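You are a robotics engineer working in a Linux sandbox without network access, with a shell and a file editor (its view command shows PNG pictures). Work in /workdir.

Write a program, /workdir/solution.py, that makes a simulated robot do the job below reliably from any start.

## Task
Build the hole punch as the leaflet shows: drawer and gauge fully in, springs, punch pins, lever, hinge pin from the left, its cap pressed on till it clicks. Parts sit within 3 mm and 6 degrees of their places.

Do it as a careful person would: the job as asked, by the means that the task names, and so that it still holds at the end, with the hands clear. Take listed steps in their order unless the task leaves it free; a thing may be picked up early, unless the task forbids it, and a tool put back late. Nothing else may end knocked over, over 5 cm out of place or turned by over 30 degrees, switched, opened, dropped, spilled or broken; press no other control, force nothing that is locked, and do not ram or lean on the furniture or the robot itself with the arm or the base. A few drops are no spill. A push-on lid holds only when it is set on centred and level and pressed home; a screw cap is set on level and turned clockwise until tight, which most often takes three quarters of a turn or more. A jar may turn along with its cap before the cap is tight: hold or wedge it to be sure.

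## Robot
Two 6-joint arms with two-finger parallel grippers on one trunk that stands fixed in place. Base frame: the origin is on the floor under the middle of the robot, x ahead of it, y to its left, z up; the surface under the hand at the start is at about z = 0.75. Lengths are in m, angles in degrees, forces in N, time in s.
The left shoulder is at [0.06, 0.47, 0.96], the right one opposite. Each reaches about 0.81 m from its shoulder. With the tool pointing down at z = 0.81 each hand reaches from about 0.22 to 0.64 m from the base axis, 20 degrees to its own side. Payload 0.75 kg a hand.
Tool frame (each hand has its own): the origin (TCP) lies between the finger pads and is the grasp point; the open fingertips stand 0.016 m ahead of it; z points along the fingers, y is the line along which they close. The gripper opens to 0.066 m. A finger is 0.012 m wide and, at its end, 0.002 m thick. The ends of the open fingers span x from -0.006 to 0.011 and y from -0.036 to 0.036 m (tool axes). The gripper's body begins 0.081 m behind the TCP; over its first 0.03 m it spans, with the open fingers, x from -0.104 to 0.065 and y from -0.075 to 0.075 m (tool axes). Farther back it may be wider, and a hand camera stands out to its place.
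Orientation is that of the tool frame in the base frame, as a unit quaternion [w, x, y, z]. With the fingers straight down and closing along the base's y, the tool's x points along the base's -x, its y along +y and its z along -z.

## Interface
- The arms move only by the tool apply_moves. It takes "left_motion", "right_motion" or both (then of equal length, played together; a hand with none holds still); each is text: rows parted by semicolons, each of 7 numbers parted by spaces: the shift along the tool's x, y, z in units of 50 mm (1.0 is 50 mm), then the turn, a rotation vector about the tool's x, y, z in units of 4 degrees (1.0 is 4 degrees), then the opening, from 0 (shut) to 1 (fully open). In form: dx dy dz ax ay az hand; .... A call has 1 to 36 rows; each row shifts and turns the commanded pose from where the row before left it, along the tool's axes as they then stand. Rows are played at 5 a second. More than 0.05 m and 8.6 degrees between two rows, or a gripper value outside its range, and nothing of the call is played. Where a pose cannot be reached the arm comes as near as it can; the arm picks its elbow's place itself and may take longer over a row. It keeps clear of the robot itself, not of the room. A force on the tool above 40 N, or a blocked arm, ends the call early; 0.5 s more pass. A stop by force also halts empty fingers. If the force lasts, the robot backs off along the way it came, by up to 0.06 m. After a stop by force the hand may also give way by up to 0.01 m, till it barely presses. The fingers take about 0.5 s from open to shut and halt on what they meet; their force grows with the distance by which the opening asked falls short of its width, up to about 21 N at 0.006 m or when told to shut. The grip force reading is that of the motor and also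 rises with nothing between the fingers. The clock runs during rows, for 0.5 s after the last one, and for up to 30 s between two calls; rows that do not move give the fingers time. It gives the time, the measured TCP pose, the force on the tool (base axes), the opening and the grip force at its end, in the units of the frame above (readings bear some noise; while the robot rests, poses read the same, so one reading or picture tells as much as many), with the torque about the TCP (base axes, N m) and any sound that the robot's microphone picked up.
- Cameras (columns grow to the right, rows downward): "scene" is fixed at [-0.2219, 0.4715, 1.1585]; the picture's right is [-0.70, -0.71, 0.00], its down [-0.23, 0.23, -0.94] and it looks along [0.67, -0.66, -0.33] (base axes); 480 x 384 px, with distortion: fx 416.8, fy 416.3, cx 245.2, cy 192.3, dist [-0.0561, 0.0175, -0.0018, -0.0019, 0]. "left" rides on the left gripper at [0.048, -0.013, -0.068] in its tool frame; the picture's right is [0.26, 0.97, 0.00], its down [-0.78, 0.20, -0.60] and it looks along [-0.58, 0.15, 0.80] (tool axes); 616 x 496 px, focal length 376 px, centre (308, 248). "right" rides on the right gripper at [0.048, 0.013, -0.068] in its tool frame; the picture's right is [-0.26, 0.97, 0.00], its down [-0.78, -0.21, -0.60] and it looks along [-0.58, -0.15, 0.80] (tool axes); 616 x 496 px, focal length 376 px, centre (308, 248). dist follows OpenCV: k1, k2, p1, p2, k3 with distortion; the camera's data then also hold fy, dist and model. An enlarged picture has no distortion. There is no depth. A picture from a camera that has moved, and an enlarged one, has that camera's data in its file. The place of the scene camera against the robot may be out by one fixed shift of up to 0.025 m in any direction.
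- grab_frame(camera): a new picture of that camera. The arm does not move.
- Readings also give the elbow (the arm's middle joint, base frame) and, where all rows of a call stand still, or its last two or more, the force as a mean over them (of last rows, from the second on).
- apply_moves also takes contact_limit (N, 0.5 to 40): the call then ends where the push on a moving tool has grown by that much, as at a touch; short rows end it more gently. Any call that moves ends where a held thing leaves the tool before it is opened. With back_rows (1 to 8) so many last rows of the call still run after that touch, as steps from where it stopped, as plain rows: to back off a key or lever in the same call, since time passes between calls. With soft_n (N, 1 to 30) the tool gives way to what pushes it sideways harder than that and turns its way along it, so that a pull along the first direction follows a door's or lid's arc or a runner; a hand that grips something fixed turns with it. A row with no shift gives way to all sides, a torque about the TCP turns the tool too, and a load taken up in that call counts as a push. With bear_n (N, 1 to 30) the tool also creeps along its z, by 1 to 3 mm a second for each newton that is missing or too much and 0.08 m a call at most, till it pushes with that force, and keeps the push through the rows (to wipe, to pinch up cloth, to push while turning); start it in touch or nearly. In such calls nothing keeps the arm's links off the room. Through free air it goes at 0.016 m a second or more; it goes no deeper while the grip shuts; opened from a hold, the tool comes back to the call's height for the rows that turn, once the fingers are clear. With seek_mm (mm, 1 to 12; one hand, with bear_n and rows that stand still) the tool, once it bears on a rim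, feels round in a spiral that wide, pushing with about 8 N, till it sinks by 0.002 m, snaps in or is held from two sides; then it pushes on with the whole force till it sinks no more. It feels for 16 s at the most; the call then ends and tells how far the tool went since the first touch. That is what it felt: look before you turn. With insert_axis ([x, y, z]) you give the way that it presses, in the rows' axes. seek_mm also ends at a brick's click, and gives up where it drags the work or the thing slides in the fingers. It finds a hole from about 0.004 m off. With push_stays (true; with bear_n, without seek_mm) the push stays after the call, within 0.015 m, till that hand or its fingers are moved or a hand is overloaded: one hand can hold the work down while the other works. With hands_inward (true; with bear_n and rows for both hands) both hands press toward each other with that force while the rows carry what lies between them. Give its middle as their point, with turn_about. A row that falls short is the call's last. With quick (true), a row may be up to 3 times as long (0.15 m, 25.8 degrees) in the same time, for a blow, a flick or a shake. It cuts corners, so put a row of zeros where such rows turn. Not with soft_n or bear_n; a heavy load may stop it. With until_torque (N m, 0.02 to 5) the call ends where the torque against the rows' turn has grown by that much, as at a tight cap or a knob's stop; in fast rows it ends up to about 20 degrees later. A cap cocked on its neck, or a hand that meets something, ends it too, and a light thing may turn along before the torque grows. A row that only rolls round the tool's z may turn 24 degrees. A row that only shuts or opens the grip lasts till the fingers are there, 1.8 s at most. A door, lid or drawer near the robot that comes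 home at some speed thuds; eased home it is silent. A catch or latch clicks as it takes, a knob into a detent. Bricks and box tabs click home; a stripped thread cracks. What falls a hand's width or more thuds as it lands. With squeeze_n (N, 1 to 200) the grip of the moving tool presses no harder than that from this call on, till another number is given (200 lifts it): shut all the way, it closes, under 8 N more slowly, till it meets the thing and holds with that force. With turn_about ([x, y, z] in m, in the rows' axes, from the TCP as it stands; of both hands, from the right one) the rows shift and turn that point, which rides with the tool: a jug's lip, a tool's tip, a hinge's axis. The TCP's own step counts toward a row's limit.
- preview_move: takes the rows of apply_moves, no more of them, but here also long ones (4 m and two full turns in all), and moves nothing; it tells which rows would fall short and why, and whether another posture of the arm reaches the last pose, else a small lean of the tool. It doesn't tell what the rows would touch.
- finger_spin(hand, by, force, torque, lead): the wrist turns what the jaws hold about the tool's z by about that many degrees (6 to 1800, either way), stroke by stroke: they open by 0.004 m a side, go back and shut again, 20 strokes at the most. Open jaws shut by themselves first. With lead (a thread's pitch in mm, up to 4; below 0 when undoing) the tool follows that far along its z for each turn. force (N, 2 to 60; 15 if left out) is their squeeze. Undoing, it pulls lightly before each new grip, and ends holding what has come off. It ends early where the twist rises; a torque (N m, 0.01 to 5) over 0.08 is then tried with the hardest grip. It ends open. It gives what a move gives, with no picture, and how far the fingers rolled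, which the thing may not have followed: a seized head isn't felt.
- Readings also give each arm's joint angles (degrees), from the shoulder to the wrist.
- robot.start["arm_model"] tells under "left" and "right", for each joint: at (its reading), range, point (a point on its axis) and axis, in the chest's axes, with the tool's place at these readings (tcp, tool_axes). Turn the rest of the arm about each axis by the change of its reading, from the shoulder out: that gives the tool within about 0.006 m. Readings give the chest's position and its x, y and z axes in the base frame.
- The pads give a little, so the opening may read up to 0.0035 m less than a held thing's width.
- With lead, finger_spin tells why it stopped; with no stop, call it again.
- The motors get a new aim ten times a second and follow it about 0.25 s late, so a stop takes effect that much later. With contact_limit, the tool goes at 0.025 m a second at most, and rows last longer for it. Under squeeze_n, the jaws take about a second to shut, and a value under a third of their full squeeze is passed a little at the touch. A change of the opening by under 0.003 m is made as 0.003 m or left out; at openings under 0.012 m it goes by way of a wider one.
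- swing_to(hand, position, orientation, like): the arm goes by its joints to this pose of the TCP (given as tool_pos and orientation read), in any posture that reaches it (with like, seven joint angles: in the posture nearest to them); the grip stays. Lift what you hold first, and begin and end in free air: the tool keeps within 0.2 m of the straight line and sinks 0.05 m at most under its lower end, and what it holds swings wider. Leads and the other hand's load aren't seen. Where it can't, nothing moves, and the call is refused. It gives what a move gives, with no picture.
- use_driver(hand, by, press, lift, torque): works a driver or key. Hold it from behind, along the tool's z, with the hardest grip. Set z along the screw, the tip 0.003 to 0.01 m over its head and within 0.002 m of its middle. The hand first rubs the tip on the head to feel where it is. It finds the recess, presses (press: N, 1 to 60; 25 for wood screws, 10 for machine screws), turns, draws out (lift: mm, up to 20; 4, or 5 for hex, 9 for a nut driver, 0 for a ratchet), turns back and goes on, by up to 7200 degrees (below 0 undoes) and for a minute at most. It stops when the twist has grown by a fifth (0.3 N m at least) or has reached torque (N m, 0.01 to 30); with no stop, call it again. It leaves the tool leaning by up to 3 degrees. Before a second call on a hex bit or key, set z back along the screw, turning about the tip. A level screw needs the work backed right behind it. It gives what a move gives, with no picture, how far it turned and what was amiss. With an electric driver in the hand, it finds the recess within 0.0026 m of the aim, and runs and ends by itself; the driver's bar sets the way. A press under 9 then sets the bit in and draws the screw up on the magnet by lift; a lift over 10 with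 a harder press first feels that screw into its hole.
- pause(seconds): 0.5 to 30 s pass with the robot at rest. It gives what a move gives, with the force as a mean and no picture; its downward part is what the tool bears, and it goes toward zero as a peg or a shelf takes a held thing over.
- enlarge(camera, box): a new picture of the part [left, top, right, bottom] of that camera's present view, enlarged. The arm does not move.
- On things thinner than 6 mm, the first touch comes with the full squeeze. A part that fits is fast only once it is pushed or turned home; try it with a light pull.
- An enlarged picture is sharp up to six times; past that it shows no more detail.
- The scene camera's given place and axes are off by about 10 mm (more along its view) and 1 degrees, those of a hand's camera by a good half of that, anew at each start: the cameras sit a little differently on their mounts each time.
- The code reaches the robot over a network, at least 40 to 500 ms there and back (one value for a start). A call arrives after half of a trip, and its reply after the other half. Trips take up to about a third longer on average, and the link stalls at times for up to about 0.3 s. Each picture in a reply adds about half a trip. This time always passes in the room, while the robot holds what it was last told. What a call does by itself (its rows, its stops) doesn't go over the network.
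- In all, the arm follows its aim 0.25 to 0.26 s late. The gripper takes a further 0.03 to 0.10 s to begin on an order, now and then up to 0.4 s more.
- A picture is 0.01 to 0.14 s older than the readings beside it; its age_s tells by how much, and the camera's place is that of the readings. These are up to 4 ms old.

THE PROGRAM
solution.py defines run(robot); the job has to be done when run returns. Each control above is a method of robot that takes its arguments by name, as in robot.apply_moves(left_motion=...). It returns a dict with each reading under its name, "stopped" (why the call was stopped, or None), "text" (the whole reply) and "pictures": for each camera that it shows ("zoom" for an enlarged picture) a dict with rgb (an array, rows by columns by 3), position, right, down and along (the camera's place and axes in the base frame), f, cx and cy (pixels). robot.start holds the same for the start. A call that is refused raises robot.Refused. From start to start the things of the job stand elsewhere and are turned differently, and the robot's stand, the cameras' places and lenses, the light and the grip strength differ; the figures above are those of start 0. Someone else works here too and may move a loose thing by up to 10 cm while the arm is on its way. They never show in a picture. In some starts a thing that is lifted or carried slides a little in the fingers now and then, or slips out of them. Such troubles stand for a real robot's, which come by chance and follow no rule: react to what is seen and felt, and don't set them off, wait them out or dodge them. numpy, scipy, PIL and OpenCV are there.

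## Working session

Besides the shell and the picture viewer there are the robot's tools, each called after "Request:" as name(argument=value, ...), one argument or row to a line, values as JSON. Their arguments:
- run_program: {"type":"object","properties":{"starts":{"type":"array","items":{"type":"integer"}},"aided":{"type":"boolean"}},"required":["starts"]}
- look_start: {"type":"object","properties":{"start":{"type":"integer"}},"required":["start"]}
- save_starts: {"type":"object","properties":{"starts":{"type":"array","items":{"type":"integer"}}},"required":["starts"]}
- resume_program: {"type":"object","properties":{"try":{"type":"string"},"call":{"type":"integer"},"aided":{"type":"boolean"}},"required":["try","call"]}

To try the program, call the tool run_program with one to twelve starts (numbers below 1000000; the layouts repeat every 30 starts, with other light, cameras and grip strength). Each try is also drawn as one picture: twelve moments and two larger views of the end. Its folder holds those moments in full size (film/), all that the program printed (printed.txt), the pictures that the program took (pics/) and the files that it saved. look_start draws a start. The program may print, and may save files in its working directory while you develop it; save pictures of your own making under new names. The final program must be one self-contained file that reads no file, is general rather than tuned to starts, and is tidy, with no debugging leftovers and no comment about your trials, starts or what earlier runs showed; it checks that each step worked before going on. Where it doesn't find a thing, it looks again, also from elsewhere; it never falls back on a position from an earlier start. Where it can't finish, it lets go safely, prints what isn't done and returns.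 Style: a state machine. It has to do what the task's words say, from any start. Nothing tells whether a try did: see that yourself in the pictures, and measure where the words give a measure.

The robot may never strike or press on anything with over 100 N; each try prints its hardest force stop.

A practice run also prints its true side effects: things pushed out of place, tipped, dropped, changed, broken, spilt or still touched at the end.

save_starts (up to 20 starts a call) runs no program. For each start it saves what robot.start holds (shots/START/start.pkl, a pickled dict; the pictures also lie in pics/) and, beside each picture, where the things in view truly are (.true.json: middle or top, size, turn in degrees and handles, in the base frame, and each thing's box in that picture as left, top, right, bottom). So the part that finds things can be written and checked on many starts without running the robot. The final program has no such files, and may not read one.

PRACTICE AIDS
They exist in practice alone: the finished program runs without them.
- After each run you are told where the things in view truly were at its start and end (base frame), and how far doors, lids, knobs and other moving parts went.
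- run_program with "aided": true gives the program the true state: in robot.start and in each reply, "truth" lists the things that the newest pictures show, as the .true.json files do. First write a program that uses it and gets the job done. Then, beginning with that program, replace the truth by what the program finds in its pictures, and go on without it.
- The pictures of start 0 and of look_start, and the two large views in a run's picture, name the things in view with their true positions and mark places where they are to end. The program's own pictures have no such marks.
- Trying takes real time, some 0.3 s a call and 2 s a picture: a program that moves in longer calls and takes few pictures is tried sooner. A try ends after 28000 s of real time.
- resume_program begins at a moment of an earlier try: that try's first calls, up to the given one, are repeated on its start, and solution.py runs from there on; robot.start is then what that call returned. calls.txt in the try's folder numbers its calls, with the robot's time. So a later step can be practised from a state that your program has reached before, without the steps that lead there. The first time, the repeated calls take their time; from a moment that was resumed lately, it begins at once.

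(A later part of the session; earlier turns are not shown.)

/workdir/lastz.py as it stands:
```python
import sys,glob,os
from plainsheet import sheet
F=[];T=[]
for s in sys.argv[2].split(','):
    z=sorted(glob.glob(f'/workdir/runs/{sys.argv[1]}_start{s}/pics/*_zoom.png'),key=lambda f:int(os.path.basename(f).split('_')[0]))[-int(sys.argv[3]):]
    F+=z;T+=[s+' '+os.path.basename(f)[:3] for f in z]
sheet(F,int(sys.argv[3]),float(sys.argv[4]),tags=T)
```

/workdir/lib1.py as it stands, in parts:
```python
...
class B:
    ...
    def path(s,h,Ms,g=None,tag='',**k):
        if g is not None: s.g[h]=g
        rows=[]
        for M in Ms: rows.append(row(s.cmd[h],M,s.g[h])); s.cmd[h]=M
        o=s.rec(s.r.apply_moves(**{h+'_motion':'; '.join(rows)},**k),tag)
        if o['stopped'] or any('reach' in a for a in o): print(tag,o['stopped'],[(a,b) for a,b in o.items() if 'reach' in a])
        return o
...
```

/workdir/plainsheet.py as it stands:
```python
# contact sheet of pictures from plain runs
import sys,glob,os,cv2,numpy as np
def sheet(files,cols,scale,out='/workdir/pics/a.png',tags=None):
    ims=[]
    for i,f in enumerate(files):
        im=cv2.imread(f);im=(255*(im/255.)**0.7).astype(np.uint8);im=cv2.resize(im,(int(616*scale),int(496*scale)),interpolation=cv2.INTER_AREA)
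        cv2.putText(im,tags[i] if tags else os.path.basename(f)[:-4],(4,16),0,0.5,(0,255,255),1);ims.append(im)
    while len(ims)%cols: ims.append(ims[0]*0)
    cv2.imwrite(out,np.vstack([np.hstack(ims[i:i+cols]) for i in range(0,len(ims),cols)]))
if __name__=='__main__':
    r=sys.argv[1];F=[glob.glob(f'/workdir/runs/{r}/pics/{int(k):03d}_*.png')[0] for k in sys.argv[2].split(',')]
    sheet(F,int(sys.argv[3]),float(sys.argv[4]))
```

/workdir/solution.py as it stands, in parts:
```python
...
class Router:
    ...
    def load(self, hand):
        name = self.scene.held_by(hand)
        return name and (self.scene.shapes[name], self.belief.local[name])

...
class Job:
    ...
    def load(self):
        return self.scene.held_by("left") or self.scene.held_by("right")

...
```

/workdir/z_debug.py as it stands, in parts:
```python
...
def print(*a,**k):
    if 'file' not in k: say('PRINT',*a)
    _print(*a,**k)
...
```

Request:
run_program(
  starts=[5032,5033,5034,5036,5037,5039,5013,5016,5019,5021,5025,5026],
)

```text
start 5032: the program ran to its end; ended at 1331 s after 652 calls; force stops 0; side effects: none; picture: runs/057_start5032/film.png
truly, at the start (base frame, m): chip drawer middle [0.281, -0.408, 0.771], turned 102.0 degrees; paper gauge middle [0.269, 0.15, 0.773], turned -90.0 degrees; return spring middle [0.437, -0.063, 0.771], turned -113.0 degrees; punch pin middle [0.412, -0.251, 0.783], turned -155.0 degrees; return spring middle [0.461, 0.033, 0.771], turned -94.0 degrees; punch pin middle [0.437, -0.325, 0.783], turned -90.0 degrees; punch lever middle [0.379, 0.125, 0.779], turned -90.0 degrees; hinge pin middle [0.385, -0.416, 0.774], turned 0.0 degrees; pin cap middle [0.44, -0.428, 0.774], turned -157.0 degrees; punch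 base middle [0.325, -0.15, 0.806], turned -90.0 degrees; punch parts board middle [0.345, -0.15, 0.765], turned -90.0 degrees; punch leaflet middle [0.598, -0.148, 0.883], turned -89.0 degrees; index card middle [0.61, 0.22, 0.751], turned -87.0 degrees
truly, at the end (base frame, m): chip drawer middle [0.341, -0.165, 0.775], turned -90.0 degrees; paper gauge middle [0.293, -0.134, 0.782], turned -90.0 degrees; return spring middle [0.34, -0.186, 0.812], turned 127.0 degrees; punch pin middle [0.341, -0.117, 0.808], turned 132.0 degrees; return spring middle [0.341, -0.118, 0.812], turned -117.0 degrees; punch pin middle [0.341, -0.187, 0.808], turned -90.0 degrees; punch lever middle [0.326, -0.152, 0.838], turned -90.0 degrees; hinge pin middle [0.371, -0.152, 0.84], turned 0.0 degrees; pin cap middle [0.37, -0.217, 0.84], turned 1.0 degrees; punch base middle [0.327, -0.152, 0.806], turned -90.0 degrees; punch parts board middle [0.345, -0.15, 0.765], turned -90.0 degrees; punch leaflet middle [0.598, -0.148, 0.883], turned -89.0 degrees; index card middle [0.61, 0.22, 0.751], turned -87.0 degrees
truly, parts that move: white-clipped folder cover turns from 0 (shut) to 182 (open) degrees: -0 at the start, -0 to -0 on the way, -0 at the end; navy folder cover turns from 0 (shut) to 182 (open) degrees: -0 at the start, -0 to -0 on the way, -0 at the end
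Trouble in relay: the robot stopped: stopped in row 5 (left hand): the held thing left the tool; the commanded pose is now the measured one
The hole punch is built.

start 5033: the program ran to its end; ended at 1015 s after 592 calls; force stops 0; side effects: none; picture: runs/057_start5033/film.png
truly, at the start (base frame, m): chip drawer middle [0.275, -0.199, 0.771], turned -107.0 degrees; paper gauge middle [0.243, 0.263, 0.773], turned -90.0 degrees; return spring middle [0.461, 0.095, 0.771], turned -10.0 degrees; punch pin middle [0.45, -0.084, 0.783], turned -25.0 degrees; return spring middle [0.47, 0.175, 0.771], turned 134.0 degrees; punch pin middle [0.421, -0.16, 0.783], turned 89.0 degrees; punch lever middle [0.379, 0.275, 0.779], turned -90.0 degrees; hinge pin middle [0.384, -0.266, 0.774], turned 0.0 degrees; pin cap middle [0.44, -0.278, 0.774], turned -157.0 degrees; punch base middle [0.325, 0.0, 0.806], turned -90.0 degrees; punch parts board middle [0.345, 0.0, 0.765], turned -90.0 degrees; punch leaflet middle [0.614, -0.025, 0.883], turned -85.0 degrees
truly, at the end (base frame, m): chip drawer middle [0.339, -0.013, 0.775], turned -89.0 degrees; paper gauge middle [0.291, 0.017, 0.782], turned -89.0 degrees; return spring middle [0.34, -0.035, 0.812], turned -38.0 degrees; punch pin middle [0.339, 0.034, 0.808], turned -40.0 degrees; return spring middle [0.338, 0.035, 0.812], turned 121.0 degrees; punch pin middle [0.34, -0.036, 0.808], turned 1.0 degrees; punch lever middle [0.324, -0.001, 0.838], turned -89.0 degrees; hinge pin middle [0.369, 0.0, 0.84], turned -179.0 degrees; pin cap middle [0.37, -0.065, 0.84], turned 3.0 degrees; index card middle [0.61, 0.37, 0.751], turned -87.0 degrees
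truly, parts that move: white-clipped folder cover turns from 0 (shut) to 182 (open) degrees: -0 at the start, -0 to -0 on the way, -0 at the end; navy folder cover turns from 0 (shut) to 182 (open) degrees: -0 at the start, -0 to -0 on the way, -0 at the end
Trouble in pick: the drawer is not where it was
The hole punch is built.

start 5034: the program ran to its end; ended at 956 s after 559 calls; force stops 0; side effects: none; picture: runs/057_start5034/film.png
truly, at the start (base frame, m): chip drawer middle [0.29, -0.234, 0.771], turned 126.0 degrees; paper gauge middle [0.243, 0.313, 0.773], turned -90.0 degrees; return spring middle [0.4, 0.176, 0.771], turned -5.0 degrees; punch pin middle [0.431, -0.051, 0.783], turned 11.0 degrees; return spring middle [0.45, 0.192, 0.771], turned -114.0 degrees; punch pin middle [0.437, -0.125, 0.783], turned -90.0 degrees; punch lever middle [0.379, 0.325, 0.779], turned -90.0 degrees; hinge pin middle [0.385, -0.216, 0.774], turned 0.0 degrees; pin cap middle [0.44, -0.228, 0.774], turned -157.0 degrees; punch base middle [0.325, 0.05, 0.806], turned -90.0 degrees; punch parts board middle [0.345, 0.05, 0.765], turned -90.0 degrees; punch leaflet middle [0.607, 0.025, 0.883], turned -90.0 degrees; index card middle [0.61, 0.42, 0.751], turned -87.0 degrees
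truly, at the end (base frame, m): paper gauge middle [0.291, 0.068, 0.782], turned -90.0 degrees; return spring middle [0.339, 0.015, 0.812], turned 83.0 degrees; punch pin middle [0.339, 0.085, 0.808], turned 67.0 degrees; return spring middle [0.338, 0.085, 0.812], turned -140.0 degrees; punch pin middle [0.339, 0.015, 0.808], turned -48.0 degrees; punch lever middle [0.324, 0.05, 0.838], turned -90.0 degrees; hinge pin middle [0.369, 0.05, 0.84], turned 180.0 degrees; index card middle [0.61, 0.42, 0.751], turned -87.0 degrees; punch base middle [0.325, 0.05, 0.806], turned -90.0 degrees; punch parts board middle [0.345, 0.05, 0.765], turned -90.0 degrees
truly, parts that move: white-clipped folder cover turns from 0 (shut) to 182 (open) degrees: -0 at the start, -0 to -0 on the way, -0 at the end; manila folder cover turns from 0 (shut) to 182 (open) degrees: -0 at the start, -0 to -0 on the way, -0 at the end; navy folder cover turns from 0 (shut) to 182 (open) degrees: -0 at the start, -0 to -0 on the way, -0 at the end
The hole punch is built.

start 5036: the program ran to its end; ended at 1373 s after 635 calls; force stops 0; side effects: none; picture: runs/057_start5036/film.png
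truly, at the start (base frame, m): chip drawer middle [0.259, -0.482, 0.771], turned -80.0 degrees; paper gauge middle [0.268, 0.179, 0.773], turned 129.0 degrees; return spring middle [0.448, -0.085, 0.771], turned 65.0 degrees; punch pin middle [0.433, -0.183, 0.783], turned 51.0 degrees; return spring middle [0.43, 0.025, 0.771], turned -90.0 degrees; punch pin middle [0.463, -0.31, 0.783], turned -170.0 degrees; punch lever middle [0.379, 0.125, 0.779], turned -90.0 degrees; hinge pin middle [0.385, -0.416, 0.774], turned 0.0 degrees; pin cap middle [0.44, -0.428, 0.774], turned -157.0 degrees; punch base middle [0.325, -0.15, 0.806], turned -90.0 degrees; punch parts board middle [0.345, -0.15, 0.765], turned -90.0 degrees; punch leaflet middle [0.602, -0.198, 0.883], turned -89.0 degrees; white-clipped folder middle [0.696, -0.645, 0.763], turned -98.0 degrees; white-clipped folder cover middle [0.689, -0.657, 0.766], turned to -0.0 degrees (shut 0.0, open 182.0); manila folder cover middle [0.676, -0.67, 0.759], turned to -0.0 degrees (shut 0.0, open 182.0)
truly, at the end (base frame, m): chip drawer middle [0.34, -0.165, 0.775], turned -90.0 degrees; paper gauge middle [0.292, -0.135, 0.782], turned -90.0 degrees; return spring middle [0.34, -0.189, 0.812], turned -47.0 degrees; punch pin middle [0.339, -0.118, 0.808], turned -54.0 degrees; return spring middle [0.339, -0.118, 0.812], turned -150.0 degrees; punch pin middle [0.34, -0.188, 0.808], turned -137.0 degrees; punch lever middle [0.325, -0.153, 0.838], turned -90.0 degrees; hinge pin middle [0.37, -0.152, 0.84], turned 0.0 degrees; pin cap middle [0.37, -0.217, 0.84], turned 2.0 degrees; punch base middle [0.326, -0.153, 0.806], turned -90.0 degrees; punch parts board middle [0.345, -0.15, 0.765], turned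 -90.0 degrees; punch leaflet middle [0.602, -0.198, 0.883], turned -89.0 degrees; index card middle [0.61, 0.22, 0.751], turned -87.0 degrees
truly, parts that move: white-clipped folder cover turns from 0 (shut) to 182 (open) degrees: -0 at the start, -0 to -0 on the way, -0 at the end; manila folder cover turns from 0 (shut) to 182 (open) degrees: -0 at the start, -0 to -0 on the way, -0 at the end; navy folder cover turns from 0 (shut) to 182 (open) degrees: -0 at the start, -0 to -0 on the way, -0 at the end
Trouble in insert: the gauge has missed its opening
The hole punch is built.

start 5037: the program ran to its end; ended at 1315 s after 626 calls; force stops 0; side effects: none; picture: runs/057_start5037/film.png
truly, at the start (base frame, m): chip drawer middle [0.291, -0.324, 0.771], turned -127.0 degrees; paper gauge middle [0.263, 0.195, 0.773], turned 119.0 degrees; return spring middle [0.403, -0.014, 0.772], turned 90.0 degrees; punch pin middle [0.45, -0.136, 0.783], turned -27.0 degrees; return spring middle [0.429, 0.008, 0.771], turned -55.0 degrees; punch pin middle [0.437, -0.275, 0.783], turned -90.0 degrees; punch lever middle [0.379, 0.175, 0.779], turned -90.0 degrees; hinge pin middle [0.385, -0.366, 0.774], turned 0.0 degrees; pin cap middle [0.44, -0.378, 0.774], turned -157.0 degrees; punch base middle [0.325, -0.1, 0.806], turned -90.0 degrees; punch parts board middle [0.345, -0.1, 0.765], turned -90.0 degrees; punch leaflet middle [0.612, -0.086, 0.883], turned -87.0 degrees; index card middle [0.61, 0.27, 0.751], turned -87.0 degrees
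truly, at the end (base frame, m): chip drawer middle [0.341, -0.119, 0.775], turned -89.0 degrees; paper gauge middle [0.293, -0.089, 0.782], turned -89.0 degrees; return spring middle [0.341, -0.141, 0.812], turned 118.0 degrees; punch pin middle [0.341, -0.071, 0.808], turned -25.0 degrees; return spring middle [0.341, -0.072, 0.812], turned 4.0 degrees; punch pin middle [0.342, -0.142, 0.808], turned -73.0 degrees; punch lever middle [0.327, -0.107, 0.838], turned -89.0 degrees; hinge pin middle [0.371, -0.106, 0.84], turned 1.0 degrees; pin cap middle [0.372, -0.171, 0.84], turned -16.0 degrees; punch base middle [0.327, -0.107, 0.806], turned -89.0 degrees; punch parts board middle [0.345, -0.1, 0.765], turned -90.0 degrees
truly, parts that move: white-clipped folder cover turns from 0 (shut) to 182 (open) degrees: -0 at the start, -0 to -0 on the way, -0 at the end; navy folder cover turns from 0 (shut) to 182 (open) degrees: -0 at the start, -0 to -0 on the way, -0 at the end
The hole punch is built.

start 5039: the program ran to its end; ended at 1158 s after 587 calls; force stops 0; side effects: none; picture: runs/057_start5039/film.png
truly, at the start (base frame, m): chip drawer middle [0.274, -0.378, 0.771], turned 66.0 degrees; paper gauge middle [0.243, 0.213, 0.773], turned -90.0 degrees; return spring middle [0.456, 0.032, 0.771], turned 3.0 degrees; punch pin middle [0.437, -0.175, 0.783], turned -90.0 degrees; return spring middle [0.407, 0.139, 0.771], turned 14.0 degrees; punch pin middle [0.437, -0.225, 0.783], turned -90.0 degrees; punch lever middle [0.379, 0.225, 0.779], turned -90.0 degrees; hinge pin middle [0.385, -0.316, 0.774], turned 0.0 degrees; pin cap middle [0.44, -0.328, 0.774], turned -157.0 degrees; punch base middle [0.325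, -0.05, 0.806], turned -90.0 degrees; punch parts board middle [0.345, -0.05, 0.765], turned -90.0 degrees; punch leaflet middle [0.6, -0.063, 0.883], turned -89.0 degrees; index card middle [0.61, 0.32, 0.751], turned -87.0 degrees
truly, at the end (base frame, m): chip drawer middle [0.341, -0.065, 0.775], turned -91.0 degrees; paper gauge middle [0.293, -0.033, 0.782], turned -91.0 degrees; return spring middle [0.341, -0.088, 0.812], turned -12.0 degrees; punch pin middle [0.342, -0.017, 0.808], turned -47.0 degrees; return spring middle [0.342, -0.017, 0.812], turned -4.0 degrees; punch pin middle [0.34, -0.087, 0.808], turned -77.0 degrees; punch lever middle [0.326, -0.052, 0.838], turned -91.0 degrees; hinge pin middle [0.371, -0.053, 0.84], turned -1.0 degrees; pin cap middle [0.369, -0.118, 0.84], turned 0.0 degrees; index card middle [0.61, 0.32, 0.751], turned -87.0 degrees; punch base middle [0.327, -0.052, 0.806], turned -91.0 degrees; punch parts board middle [0.345, -0.05, 0.765], turned -90.0 degrees
truly, parts that move: white-clipped folder cover turns from 0 (shut) to 182 (open) degrees: -0 at the start, -0 to -0 on the way, -0 at the end; navy folder cover turns from 0 (shut) to 182 (open) degrees: -0 at the start, -0 to -0 on the way, -0 at the end
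The hole punch is built.

start 5013: the program ran to its end; ended at 1383 s after 594 calls; force stops 0; side effects: none; picture: runs/057_start5013/film.png
truly, at the start (base frame, m): chip drawer middle [0.266, -0.257, 0.771], turned -94.0 degrees; paper gauge middle [0.28, 0.324, 0.769], turned 106.0 degrees; return spring middle [0.43, 0.06, 0.771], turned 113.0 degrees; punch pin middle [0.472, -0.195, 0.783], turned 51.0 degrees; return spring middle [0.444, 0.113, 0.771], turned 89.0 degrees; punch pin middle [0.437, -0.225, 0.783], turned -90.0 degrees; punch lever middle [0.379, 0.225, 0.779], turned -90.0 degrees; hinge pin middle [0.384, -0.316, 0.774], turned 0.0 degrees; pin cap middle [0.44, -0.328, 0.774], turned -157.0 degrees; punch base middle [0.325, -0.05, 0.806], turned -90.0 degrees; punch parts board middle [0.345, -0.05, 0.765], turned -90.0 degrees; punch leaflet middle [0.605, -0.069, 0.883], turned -87.0 degrees; index card middle [0.61, 0.32, 0.751], turned -87.0 degrees
truly, at the end (base frame, m): chip drawer middle [0.341, -0.064, 0.775], turned -90.0 degrees; paper gauge middle [0.293, -0.034, 0.782], turned -90.0 degrees; return spring middle [0.341, -0.088, 0.812], turned 126.0 degrees; punch pin middle [0.341, -0.017, 0.808], turned -8.0 degrees; return spring middle [0.341, -0.017, 0.812], turned 112.0 degrees; punch pin middle [0.341, -0.087, 0.808], turned -91.0 degrees; punch lever middle [0.326, -0.052, 0.838], turned -90.0 degrees; hinge pin middle [0.371, -0.052, 0.84], turned 0.0 degrees; index card middle [0.61, 0.32, 0.751], turned -87.0 degrees; punch base middle [0.327, -0.052, 0.806], turned -90.0 degrees; punch parts board middle [0.345, -0.05, 0.765], turned -90.0 degrees
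truly, parts that move: white-clipped folder cover turns from 0 (shut) to 182 (open) degrees: -0 at the start, -0 to -0 on the way, -0 at the end; manila folder cover turns from 0 (shut) to 182 (open) degrees: -0 at the start, -0 to -0 on the way, -0 at the end
The hole punch is built.

start 5016: the program ran to its end; ended at 1152 s after 631 calls; force stops 0; side effects: none; picture: runs/057_start5016/film.png
truly, at the start (base frame, m): chip drawer middle [0.342, -0.466, 0.768], turned 121.0 degrees; paper gauge middle [0.293, 0.163, 0.773], turned -90.0 degrees; return spring middle [0.519, 0.039, 0.771], turned -169.0 degrees; punch pin middle [0.501, -0.177, 0.783], turned 103.0 degrees; return spring middle [0.48, 0.075, 0.771], turned -90.0 degrees; punch pin middle [0.47, -0.216, 0.783], turned 66.0 degrees; punch lever middle [0.429, 0.175, 0.779], turned -90.0 degrees; hinge pin middle [0.435, -0.366, 0.774], turned 0.0 degrees; pin cap middle [0.49, -0.378, 0.774], turned -157.0 degrees; punch base middle [0.375, -0.1, 0.806], turned -90.0 degrees; punch parts board middle [0.395, -0.1, 0.765], turned -90.0 degrees; punch leaflet middle [0.663, -0.131, 0.883], turned -85.0 degrees
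truly, at the end (base frame, m): chip drawer middle [0.39, -0.114, 0.775], turned -91.0 degrees; paper gauge middle [0.343, -0.082, 0.782], turned -91.0 degrees; return spring middle [0.389, -0.136, 0.812], turned 136.0 degrees; punch pin middle [0.391, -0.066, 0.808], turned 75.0 degrees; return spring middle [0.39, -0.067, 0.812], turned -46.0 degrees; punch pin middle [0.389, -0.136, 0.808], turned 50.0 degrees; punch lever middle [0.375, -0.101, 0.838], turned -91.0 degrees; hinge pin middle [0.42, -0.101, 0.84], turned -1.0 degrees; pin cap middle [0.419, -0.166, 0.84], turned 178.0 degrees; punch base middle [0.376, -0.101, 0.806], turned -91.0 degrees; punch parts board middle [0.395, -0.1, 0.765], turned -90.0 degrees
truly, parts that move: stationery drawer slides from 0 (shut) to 270 (open) mm: 0 at the start, 0 to 0 on the way, 0 at the end; white-clipped folder cover turns from 0 (shut) to 182 (open) degrees: -0 at the start, -0 to -0 on the way, -0 at the end; manila folder cover turns from 0 (shut) to 182 (open) degrees: -0 at the start, -0 to -0 on the way, -0 at the end; navy folder cover turns from 0 (shut) to 182 (open) degrees: -0 at the start, -0 to -0 on the way, -0 at the end
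The hole punch is built.

start 5019: the program ran to its end; ended at 992 s after 574 calls; force stops 0; side effects: none; picture: runs/057_start5019/film.png
truly, at the start (base frame, m): chip drawer middle [0.373, -0.203, 0.771], turned 95.0 degrees; paper gauge middle [0.343, 0.313, 0.773], turned -90.0 degrees; return spring middle [0.505, 0.144, 0.771], turned 40.0 degrees; punch pin middle [0.53, -0.015, 0.783], turned 99.0 degrees; return spring middle [0.556, 0.201, 0.771], turned -178.0 degrees; punch pin middle [0.537, -0.125, 0.783], turned -90.0 degrees; punch lever middle [0.479, 0.325, 0.779], turned -90.0 degrees; hinge pin middle [0.484, -0.216, 0.774], turned 0.0 degrees; pin cap middle [0.54, -0.228, 0.774], turned -157.0 degrees; punch base middle [0.425, 0.05, 0.806], turned -90.0 degrees; punch parts board middle [0.445, 0.05, 0.765], turned -90.0 degrees; cleaning drawer middle [0.413, -0.7, 0.637], slid to 0.0 (shut 0.0, open 0.27); dusting cloth middle [0.683, -0.768, 0.833], its own corners [[0.811, -0.752, 0.825], [0.8, -0.737, 0.83], [0.802, -0.734, 0.836], [0.801, -0.76, 0.841]], 27% lying open; punch leaflet middle [0.705, 0.079, 0.883], turned -90.0 degrees
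truly, at the end (base frame, m): chip drawer middle [0.44, 0.037, 0.775], turned -90.0 degrees; paper gauge middle [0.391, 0.067, 0.782], turned -90.0 degrees; punch pin middle [0.439, 0.085, 0.808], turned 84.0 degrees; return spring middle [0.439, 0.084, 0.812], turned -149.0 degrees; punch lever middle [0.424, 0.049, 0.838], turned -90.0 degrees; hinge pin middle [0.469, 0.049, 0.84], turned 180.0 degrees; pin cap middle [0.469, -0.015, 0.84], turned -180.0 degrees; punch base middle [0.425, 0.049, 0.806], turned -90.0 degrees
truly, parts that move: cleaning drawer slides from 0 (shut) to 270 (open) mm: 0 at the start, 0 to 0 on the way, 0 at the end; stationery drawer slides from 0 (shut) to 270 (open) mm: 0 at the start, 0 to 0 on the way, 0 at the end; manila folder cover turns from 0 (shut) to 182 (open) degrees: -0 at the start, -0 to -0 on the way, -0 at the end; white-clipped folder cover turns from 0 (shut) to 182 (open) degrees: -0 at the start, -0 to -0 on the way, -0 at the end; navy folder cover turns from 0 (shut) to 182 (open) degrees: -0 at the start, -0 to -0 on the way, -0 at the end
The hole punch is built.

start 5021: the program ran to its end; ended at 1336 s after 647 calls; force stops 0; side effects: none; picture: runs/057_start5021/film.png
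truly, at the start (base frame, m): chip drawer middle [0.286, -0.41, 0.769], turned -51.0 degrees; paper gauge middle [0.284, 0.192, 0.773], turned -70.0 degrees; return spring middle [0.449, 0.017, 0.771], turned 168.0 degrees; punch pin middle [0.411, -0.103, 0.783], turned 169.0 degrees; return spring middle [0.447, 0.119, 0.771], turned -7.0 degrees; punch pin middle [0.466, -0.224, 0.783], turned 12.0 degrees; punch lever middle [0.379, 0.225, 0.779], turned -90.0 degrees; hinge pin middle [0.384, -0.316, 0.774], turned 0.0 degrees; pin cap middle [0.44, -0.328, 0.774], turned -157.0 degrees; punch base middle [0.325, -0.05, 0.806], turned -90.0 degrees; punch parts board middle [0.345, -0.05, 0.765], turned -90.0 degrees; punch leaflet middle [0.601, -0.036, 0.883], turned -90.0 degrees; index card middle [0.61, 0.32, 0.751], turned -87.0 degrees
truly, at the end (base frame, m): chip drawer middle [0.34, -0.066, 0.775], turned -90.0 degrees; paper gauge middle [0.292, -0.035, 0.782], turned -90.0 degrees; return spring middle [0.34, -0.088, 0.812], turned -154.0 degrees; punch pin middle [0.34, -0.018, 0.808], turned -118.0 degrees; return spring middle [0.34, -0.019, 0.812], turned -22.0 degrees; punch pin middle [0.34, -0.088, 0.808], turned 57.0 degrees; punch lever middle [0.325, -0.054, 0.838], turned -90.0 degrees; hinge pin middle [0.37, -0.053, 0.84], turned -180.0 degrees; pin cap middle [0.37, -0.118, 0.84], turned 5.0 degrees; index card middle [0.61, 0.32, 0.751], turned -87.0 degrees; punch base middle [0.326, -0.053, 0.806], turned -90.0 degrees; punch parts board middle [0.345, -0.05, 0.765], turned -90.0 degrees
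truly, parts that move: white-clipped folder cover turns from 0 (shut) to 182 (open) degrees: -0 at the start, -0 to -0 on the way, -0 at the end; navy folder cover turns from 0 (shut) to 182 (open) degrees: -0 at the start, -0 to -0 on the way, -0 at the end
Trouble in pick: the gauge is not where it was
The hole punch is built.

start 5025: the program ran to its end; ended at 1320 s after 681 calls; force stops 0; side effects: none; picture: runs/057_start5025/film.png
truly, at the start (base frame, m): chip drawer middle [0.286, -0.331, 0.771], turned -81.0 degrees; paper gauge middle [0.243, 0.163, 0.773], turned -90.0 degrees; return spring middle [0.456, -0.01, 0.771], turned -84.0 degrees; punch pin middle [0.426, -0.16, 0.783], turned 164.0 degrees; return spring middle [0.462, 0.107, 0.771], turned -157.0 degrees; punch pin middle [0.42, -0.284, 0.783], turned -63.0 degrees; punch lever middle [0.379, 0.175, 0.779], turned -90.0 degrees; hinge pin middle [0.384, -0.366, 0.774], turned 0.0 degrees; pin cap middle [0.44, -0.378, 0.774], turned -157.0 degrees; punch base middle [0.325, -0.1, 0.806], turned -90.0 degrees; punch parts board middle [0.345, -0.1, 0.765], turned -90.0 degrees; punch leaflet middle [0.607, -0.109, 0.883], turned -91.0 degrees
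truly, at the end (base frame, m): chip drawer middle [0.34, -0.115, 0.775], turned -91.0 degrees; paper gauge middle [0.293, -0.084, 0.782], turned -91.0 degrees; return spring middle [0.34, -0.138, 0.812], turned 171.0 degrees; punch pin middle [0.341, -0.068, 0.808], turned 119.0 degrees; return spring middle [0.34, -0.067, 0.812], turned -173.0 degrees; punch pin middle [0.34, -0.138, 0.808], turned -46.0 degrees; punch lever middle [0.326, -0.103, 0.838], turned -91.0 degrees; hinge pin middle [0.37, -0.103, 0.84], turned -1.0 degrees; punch base middle [0.326, -0.102, 0.806], turned -91.0 degrees; punch parts board middle [0.345, -0.1, 0.765], turned -90.0 degrees; index card middle [0.61, 0.27, 0.751], turned -87.0 degrees
truly, parts that move: white-clipped folder cover turns from 0 (shut) to 182 (open) degrees: -0 at the start, -0 to -0 on the way, -0 at the end; navy folder cover turns from 0 (shut) to 182 (open) degrees: -0 at the start, -0 to -0 on the way, -0 at the end
The hole punch is built.

start 5026: the program ran to its end; ended at 1175 s after 581 calls; force stops 0; side effects: none; picture: runs/057_start5026/film.png
truly, at the start (base frame, m): chip drawer middle [0.345, -0.304, 0.771], turned 45.0 degrees; paper gauge middle [0.293, 0.263, 0.773], turned -90.0 degrees; return spring middle [0.48, 0.083, 0.771], turned 114.0 degrees; punch pin middle [0.477, -0.07, 0.783], turned 11.0 degrees; return spring middle [0.506, 0.193, 0.771], turned -64.0 degrees; punch pin middle [0.487, -0.175, 0.783], turned -90.0 degrees; punch lever middle [0.429, 0.275, 0.779], turned -90.0 degrees; hinge pin middle [0.434, -0.266, 0.774], turned 0.0 degrees; pin cap middle [0.49, -0.278, 0.774], turned -157.0 degrees; punch base middle [0.375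, 0.0, 0.806], turned -90.0 degrees; punch parts board middle [0.395, 0.0, 0.765], turned -90.0 degrees; punch leaflet middle [0.659, -0.013, 0.883], turned -91.0 degrees
truly, at the end (base frame, m): paper gauge middle [0.341, 0.016, 0.782], turned -89.0 degrees; return spring middle [0.389, -0.037, 0.812], turned 97.0 degrees; punch pin middle [0.389, 0.034, 0.808], turned -33.0 degrees; return spring middle [0.389, 0.034, 0.812], turned -70.0 degrees; punch pin middle [0.389, -0.037, 0.808], turned -148.0 degrees; punch lever middle [0.374, -0.002, 0.838], turned -89.0 degrees; hinge pin middle [0.419, -0.001, 0.84], turned 0.0 degrees
truly, parts that move: stationery drawer slides from 0 (shut) to 270 (open) mm: 0 at the start, 0 to 0 on the way, 0 at the end; white-clipped folder cover turns from 0 (shut) to 182 (open) degrees: -0 at the start, -0 to -0 on the way, -0 at the end; navy folder cover turns from 0 (shut) to 182 (open) degrees: -0 at the start, -0 to -0 on the way, -0 at the end
The hole punch is built.
```

```bash
cd /workdir; python3 lastz.py 057 5034,5013,5025,5026,5037 5 0.52; cmp solution.py runs/057_start5026/solution.py && echo "solution.py is the tested one"; cat runs/057_start*/printed.txt | sort | uniq -c
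```

```text
solution.py is the tested one
     12 The hole punch is built.
      1 Trouble in insert: the gauge has missed its opening
      1 Trouble in pick: the drawer is not where it was
      1 Trouble in pick: the gauge is not where it was
      1 Trouble in relay: the robot stopped: stopped in row 5 (left hand): the held thing left the tool; the commanded pose is now the measured one
```

View /workdir/pics/a.png

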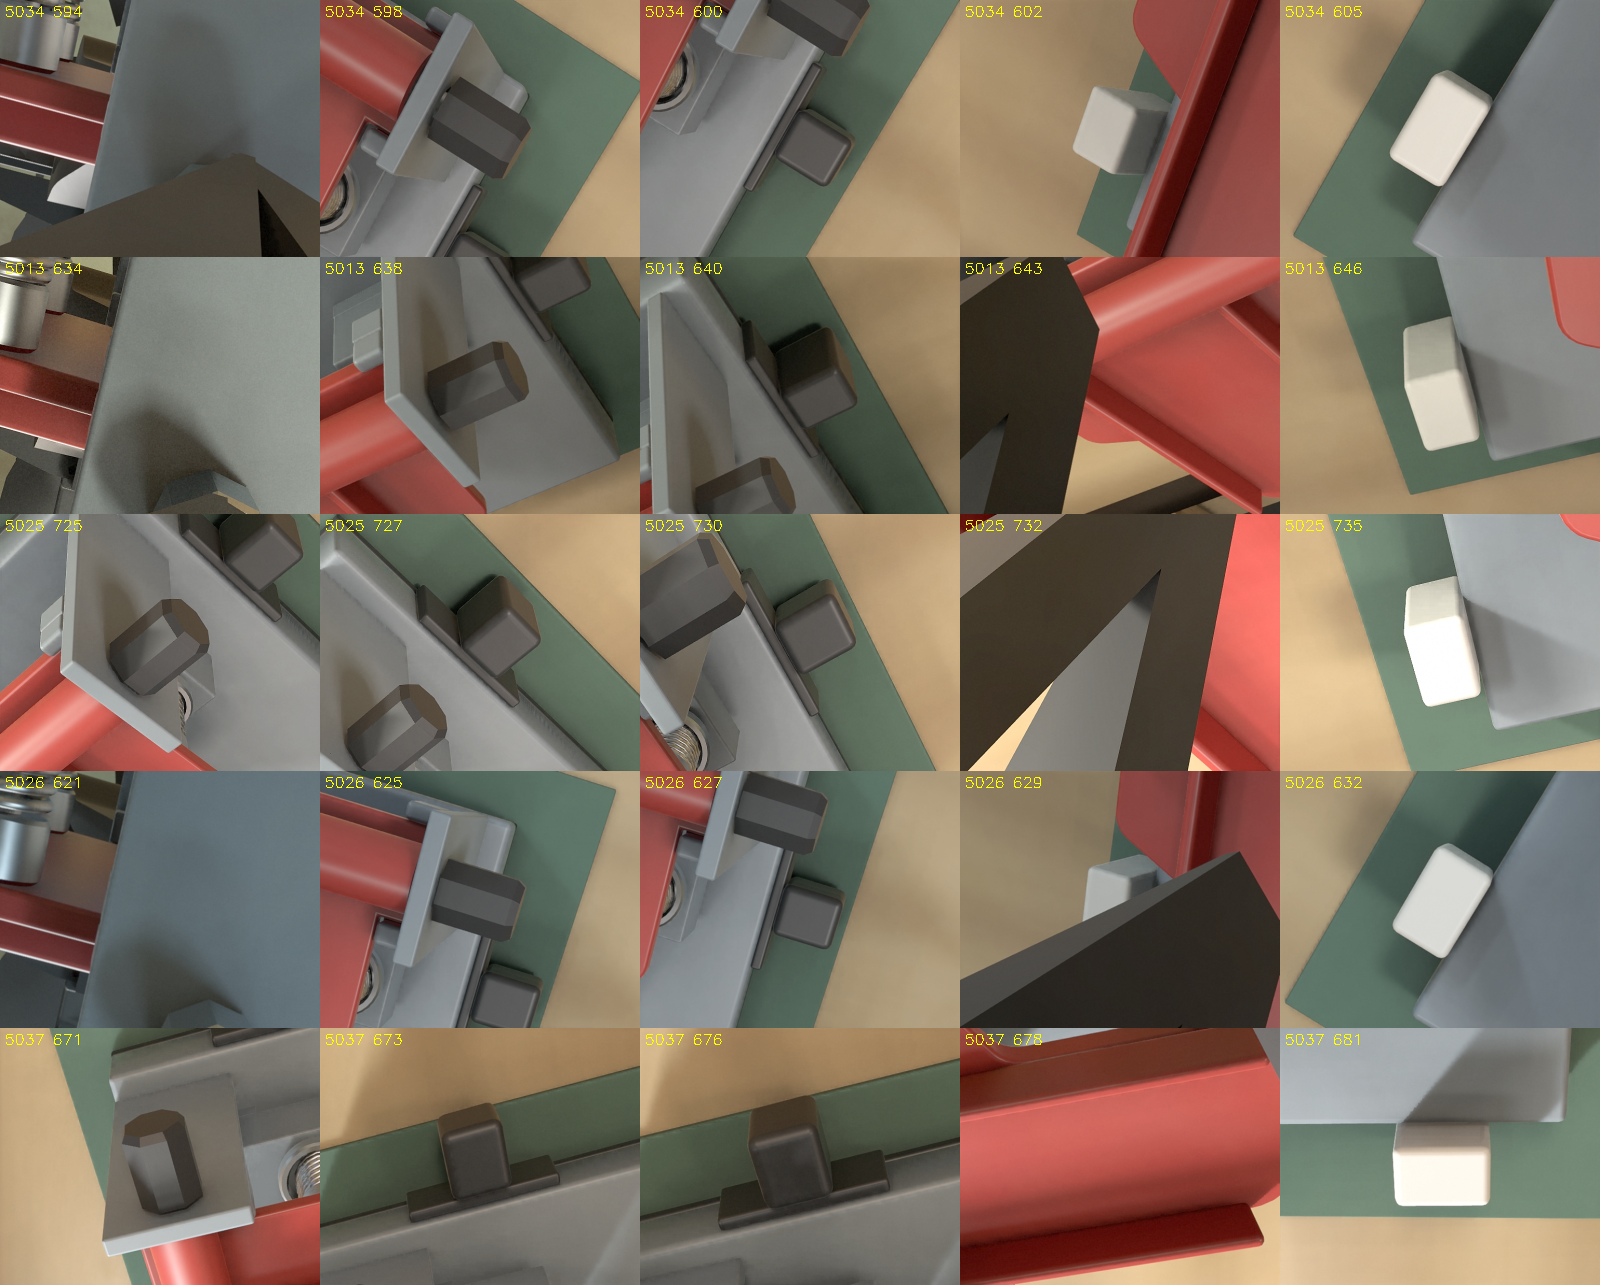

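View /workdir/runs/057_start5019/film.png

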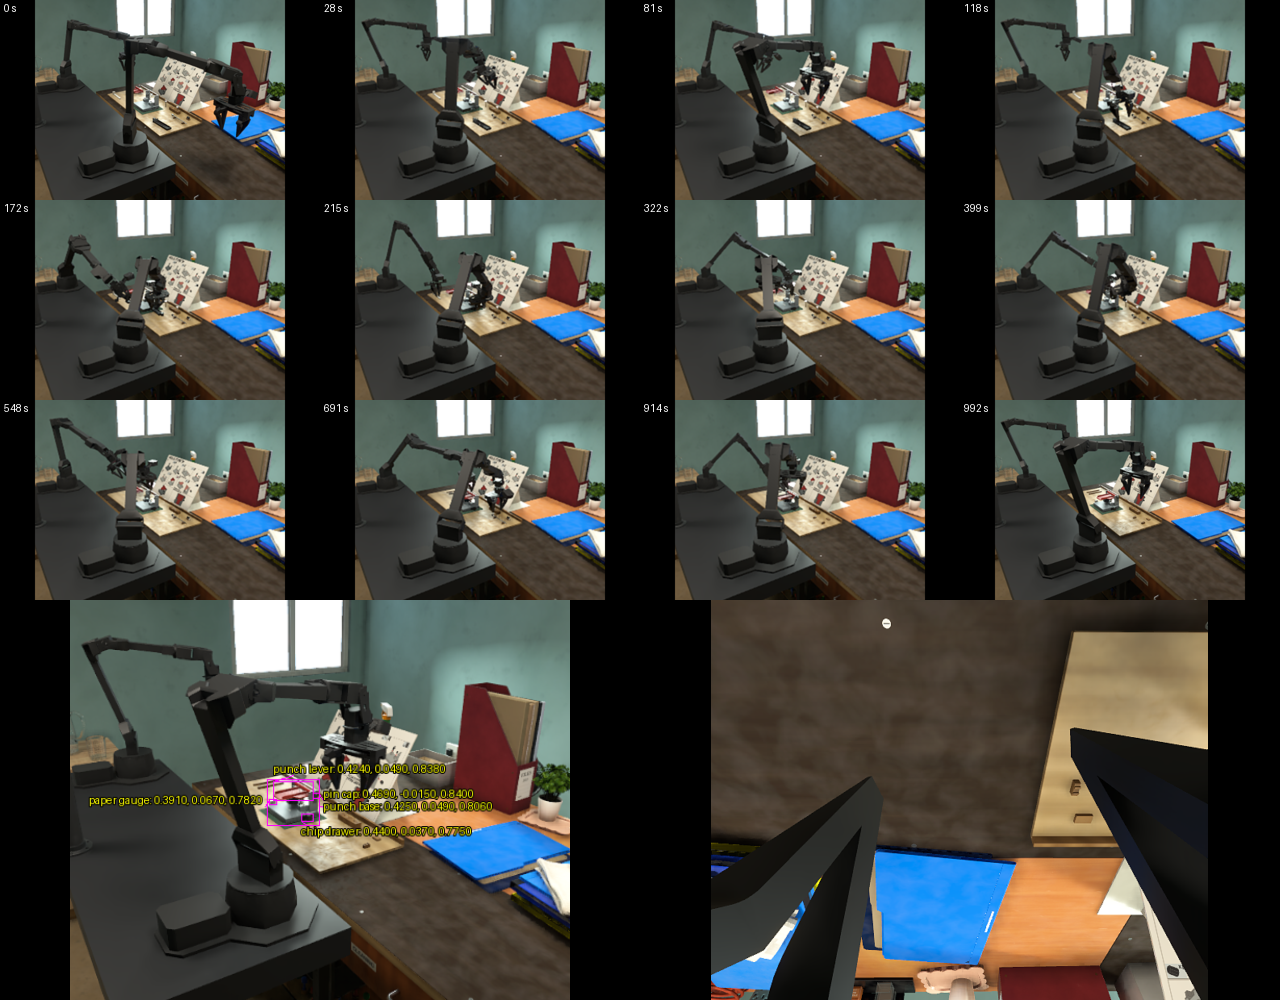

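```bash
cd /workdir; python3 - <<'EOF'
import glob,os,json,numpy as np
from plainsheet import sheet
def num(f): return int(os.path.basename(f).split('_')[0])
fs=sorted(glob.glob('runs/057_start5019/pics/*.png'),key=num);P=np.array([0.439,0.014,0.815]);C=[]
for f in fs:
    if num(f)<430: continue
    d=json.load(open(f[:-4]+'.json'));v=P-d['position'];z=v@d['along']
    x,y=d['cx']+d['f']*(v@d['right'])/z,d['cy']+d['f']*(v@d['down'])/z
    if z>0 and 60<x<560 and 60<y<440: C.append(f)
C=[C[i] for i in np.linspace(0,len(C)-1,8).astype(int)]
calls=[l.split() for l in open('runs/057_start5032/calls.txt')]
print([c[:2] for c in calls if c[-1]=='swing_to'])
G=[f for f in sorted(glob.glob('runs/057_start5032/pics/*.png'),key=num)]
k=[int(c[0]) for c in calls if c[-1]=='swing_to'][2];n=sum(c[-1] in('grab_frame','enlarge') for c in calls[:k])+3
sheet(C+G[n-2:n]+G[n+1:n+3],4,0.62,tags=['5019 '+os.path.basename(f)[:-4] for f in C]+['5032 '+os.path.basename(f)[:-4] for f in G[n-2:n]+G[n+1:n+3]])
EOF
grep -n -i "start [0-9]\|trial\|batch\|debug\|TODO\|DBG\|open(\|pickle" solution.py | head; head -30 solution.py
```

```text
[['1', '0.8'], ['2', '1.7'], ['372', '749.1']]
"""Builds the hole punch with two arms, guided by the hand cameras.

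Every thing is described by a small solid model. Its edges are fitted to the pictures, which gives
the pose of the cameras over the parts board and the pose of each part, lying or held.
Poses are 4 x 4 matrices in metres; the models are written in millimetres.
"""
import collections
import functools
import heapq
import itertools

import cv2
import numpy as np
from scipy.spatial import ConvexHull
from scipy.spatial.transform import Rotation

MM = 0.001
DEG = np.pi / 180
X, Y, Z = np.eye(3)
HANDS = ("left", "right")


# ---------------------------------------------------------------- geometry

def unit(v):
    v = np.asarray(v, float)
    return v / (np.linalg.norm(v, axis=-1, keepdims=True) + 1e-12)


def skew(v):
```

View /workdir/pics/a.png

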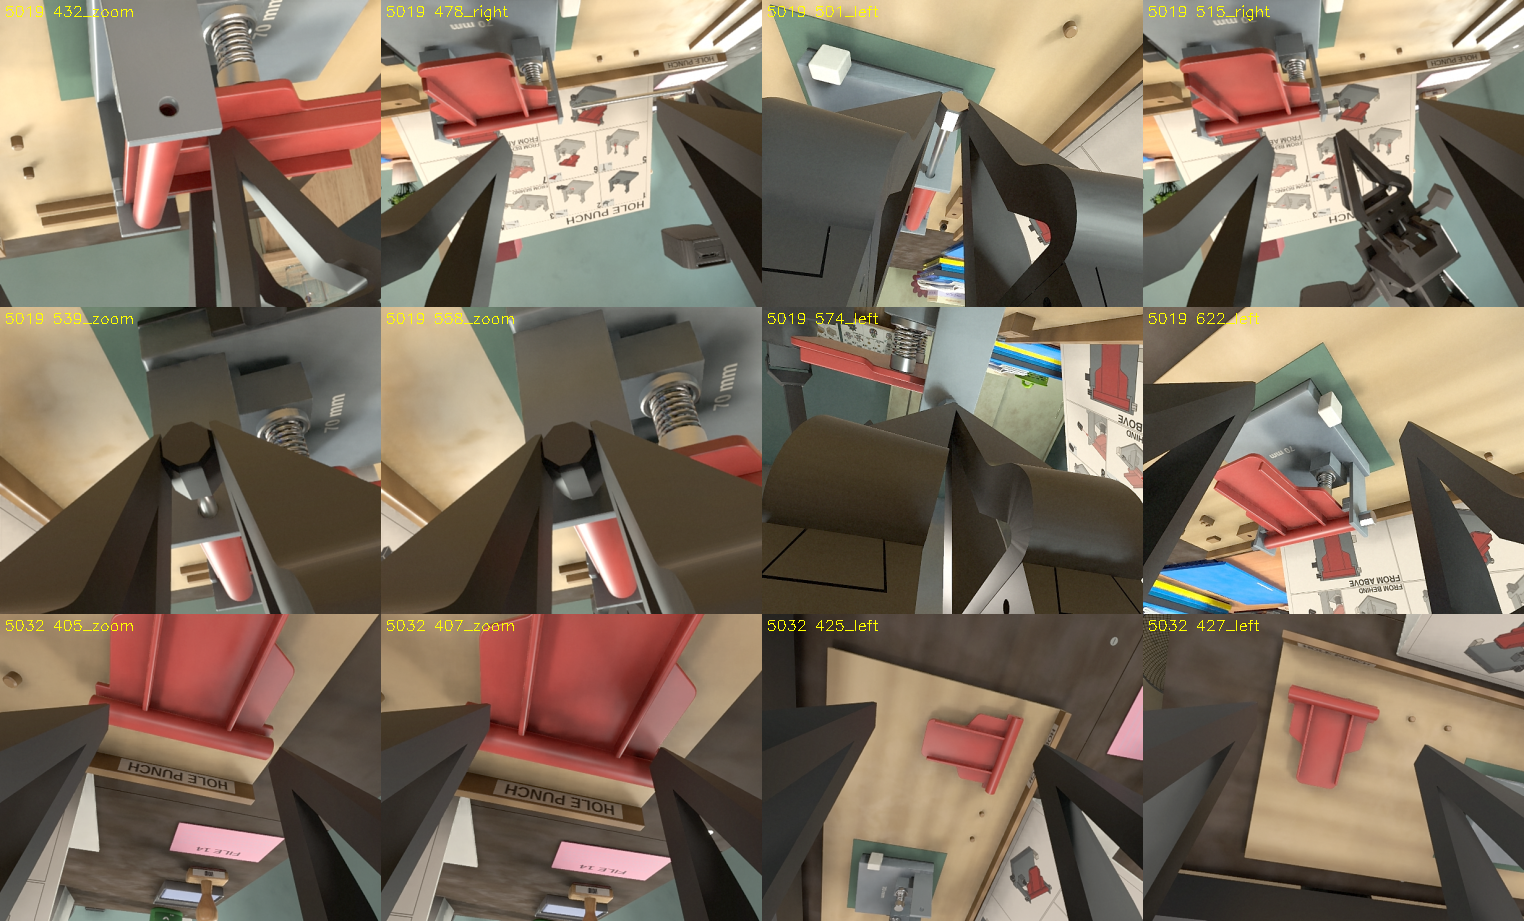

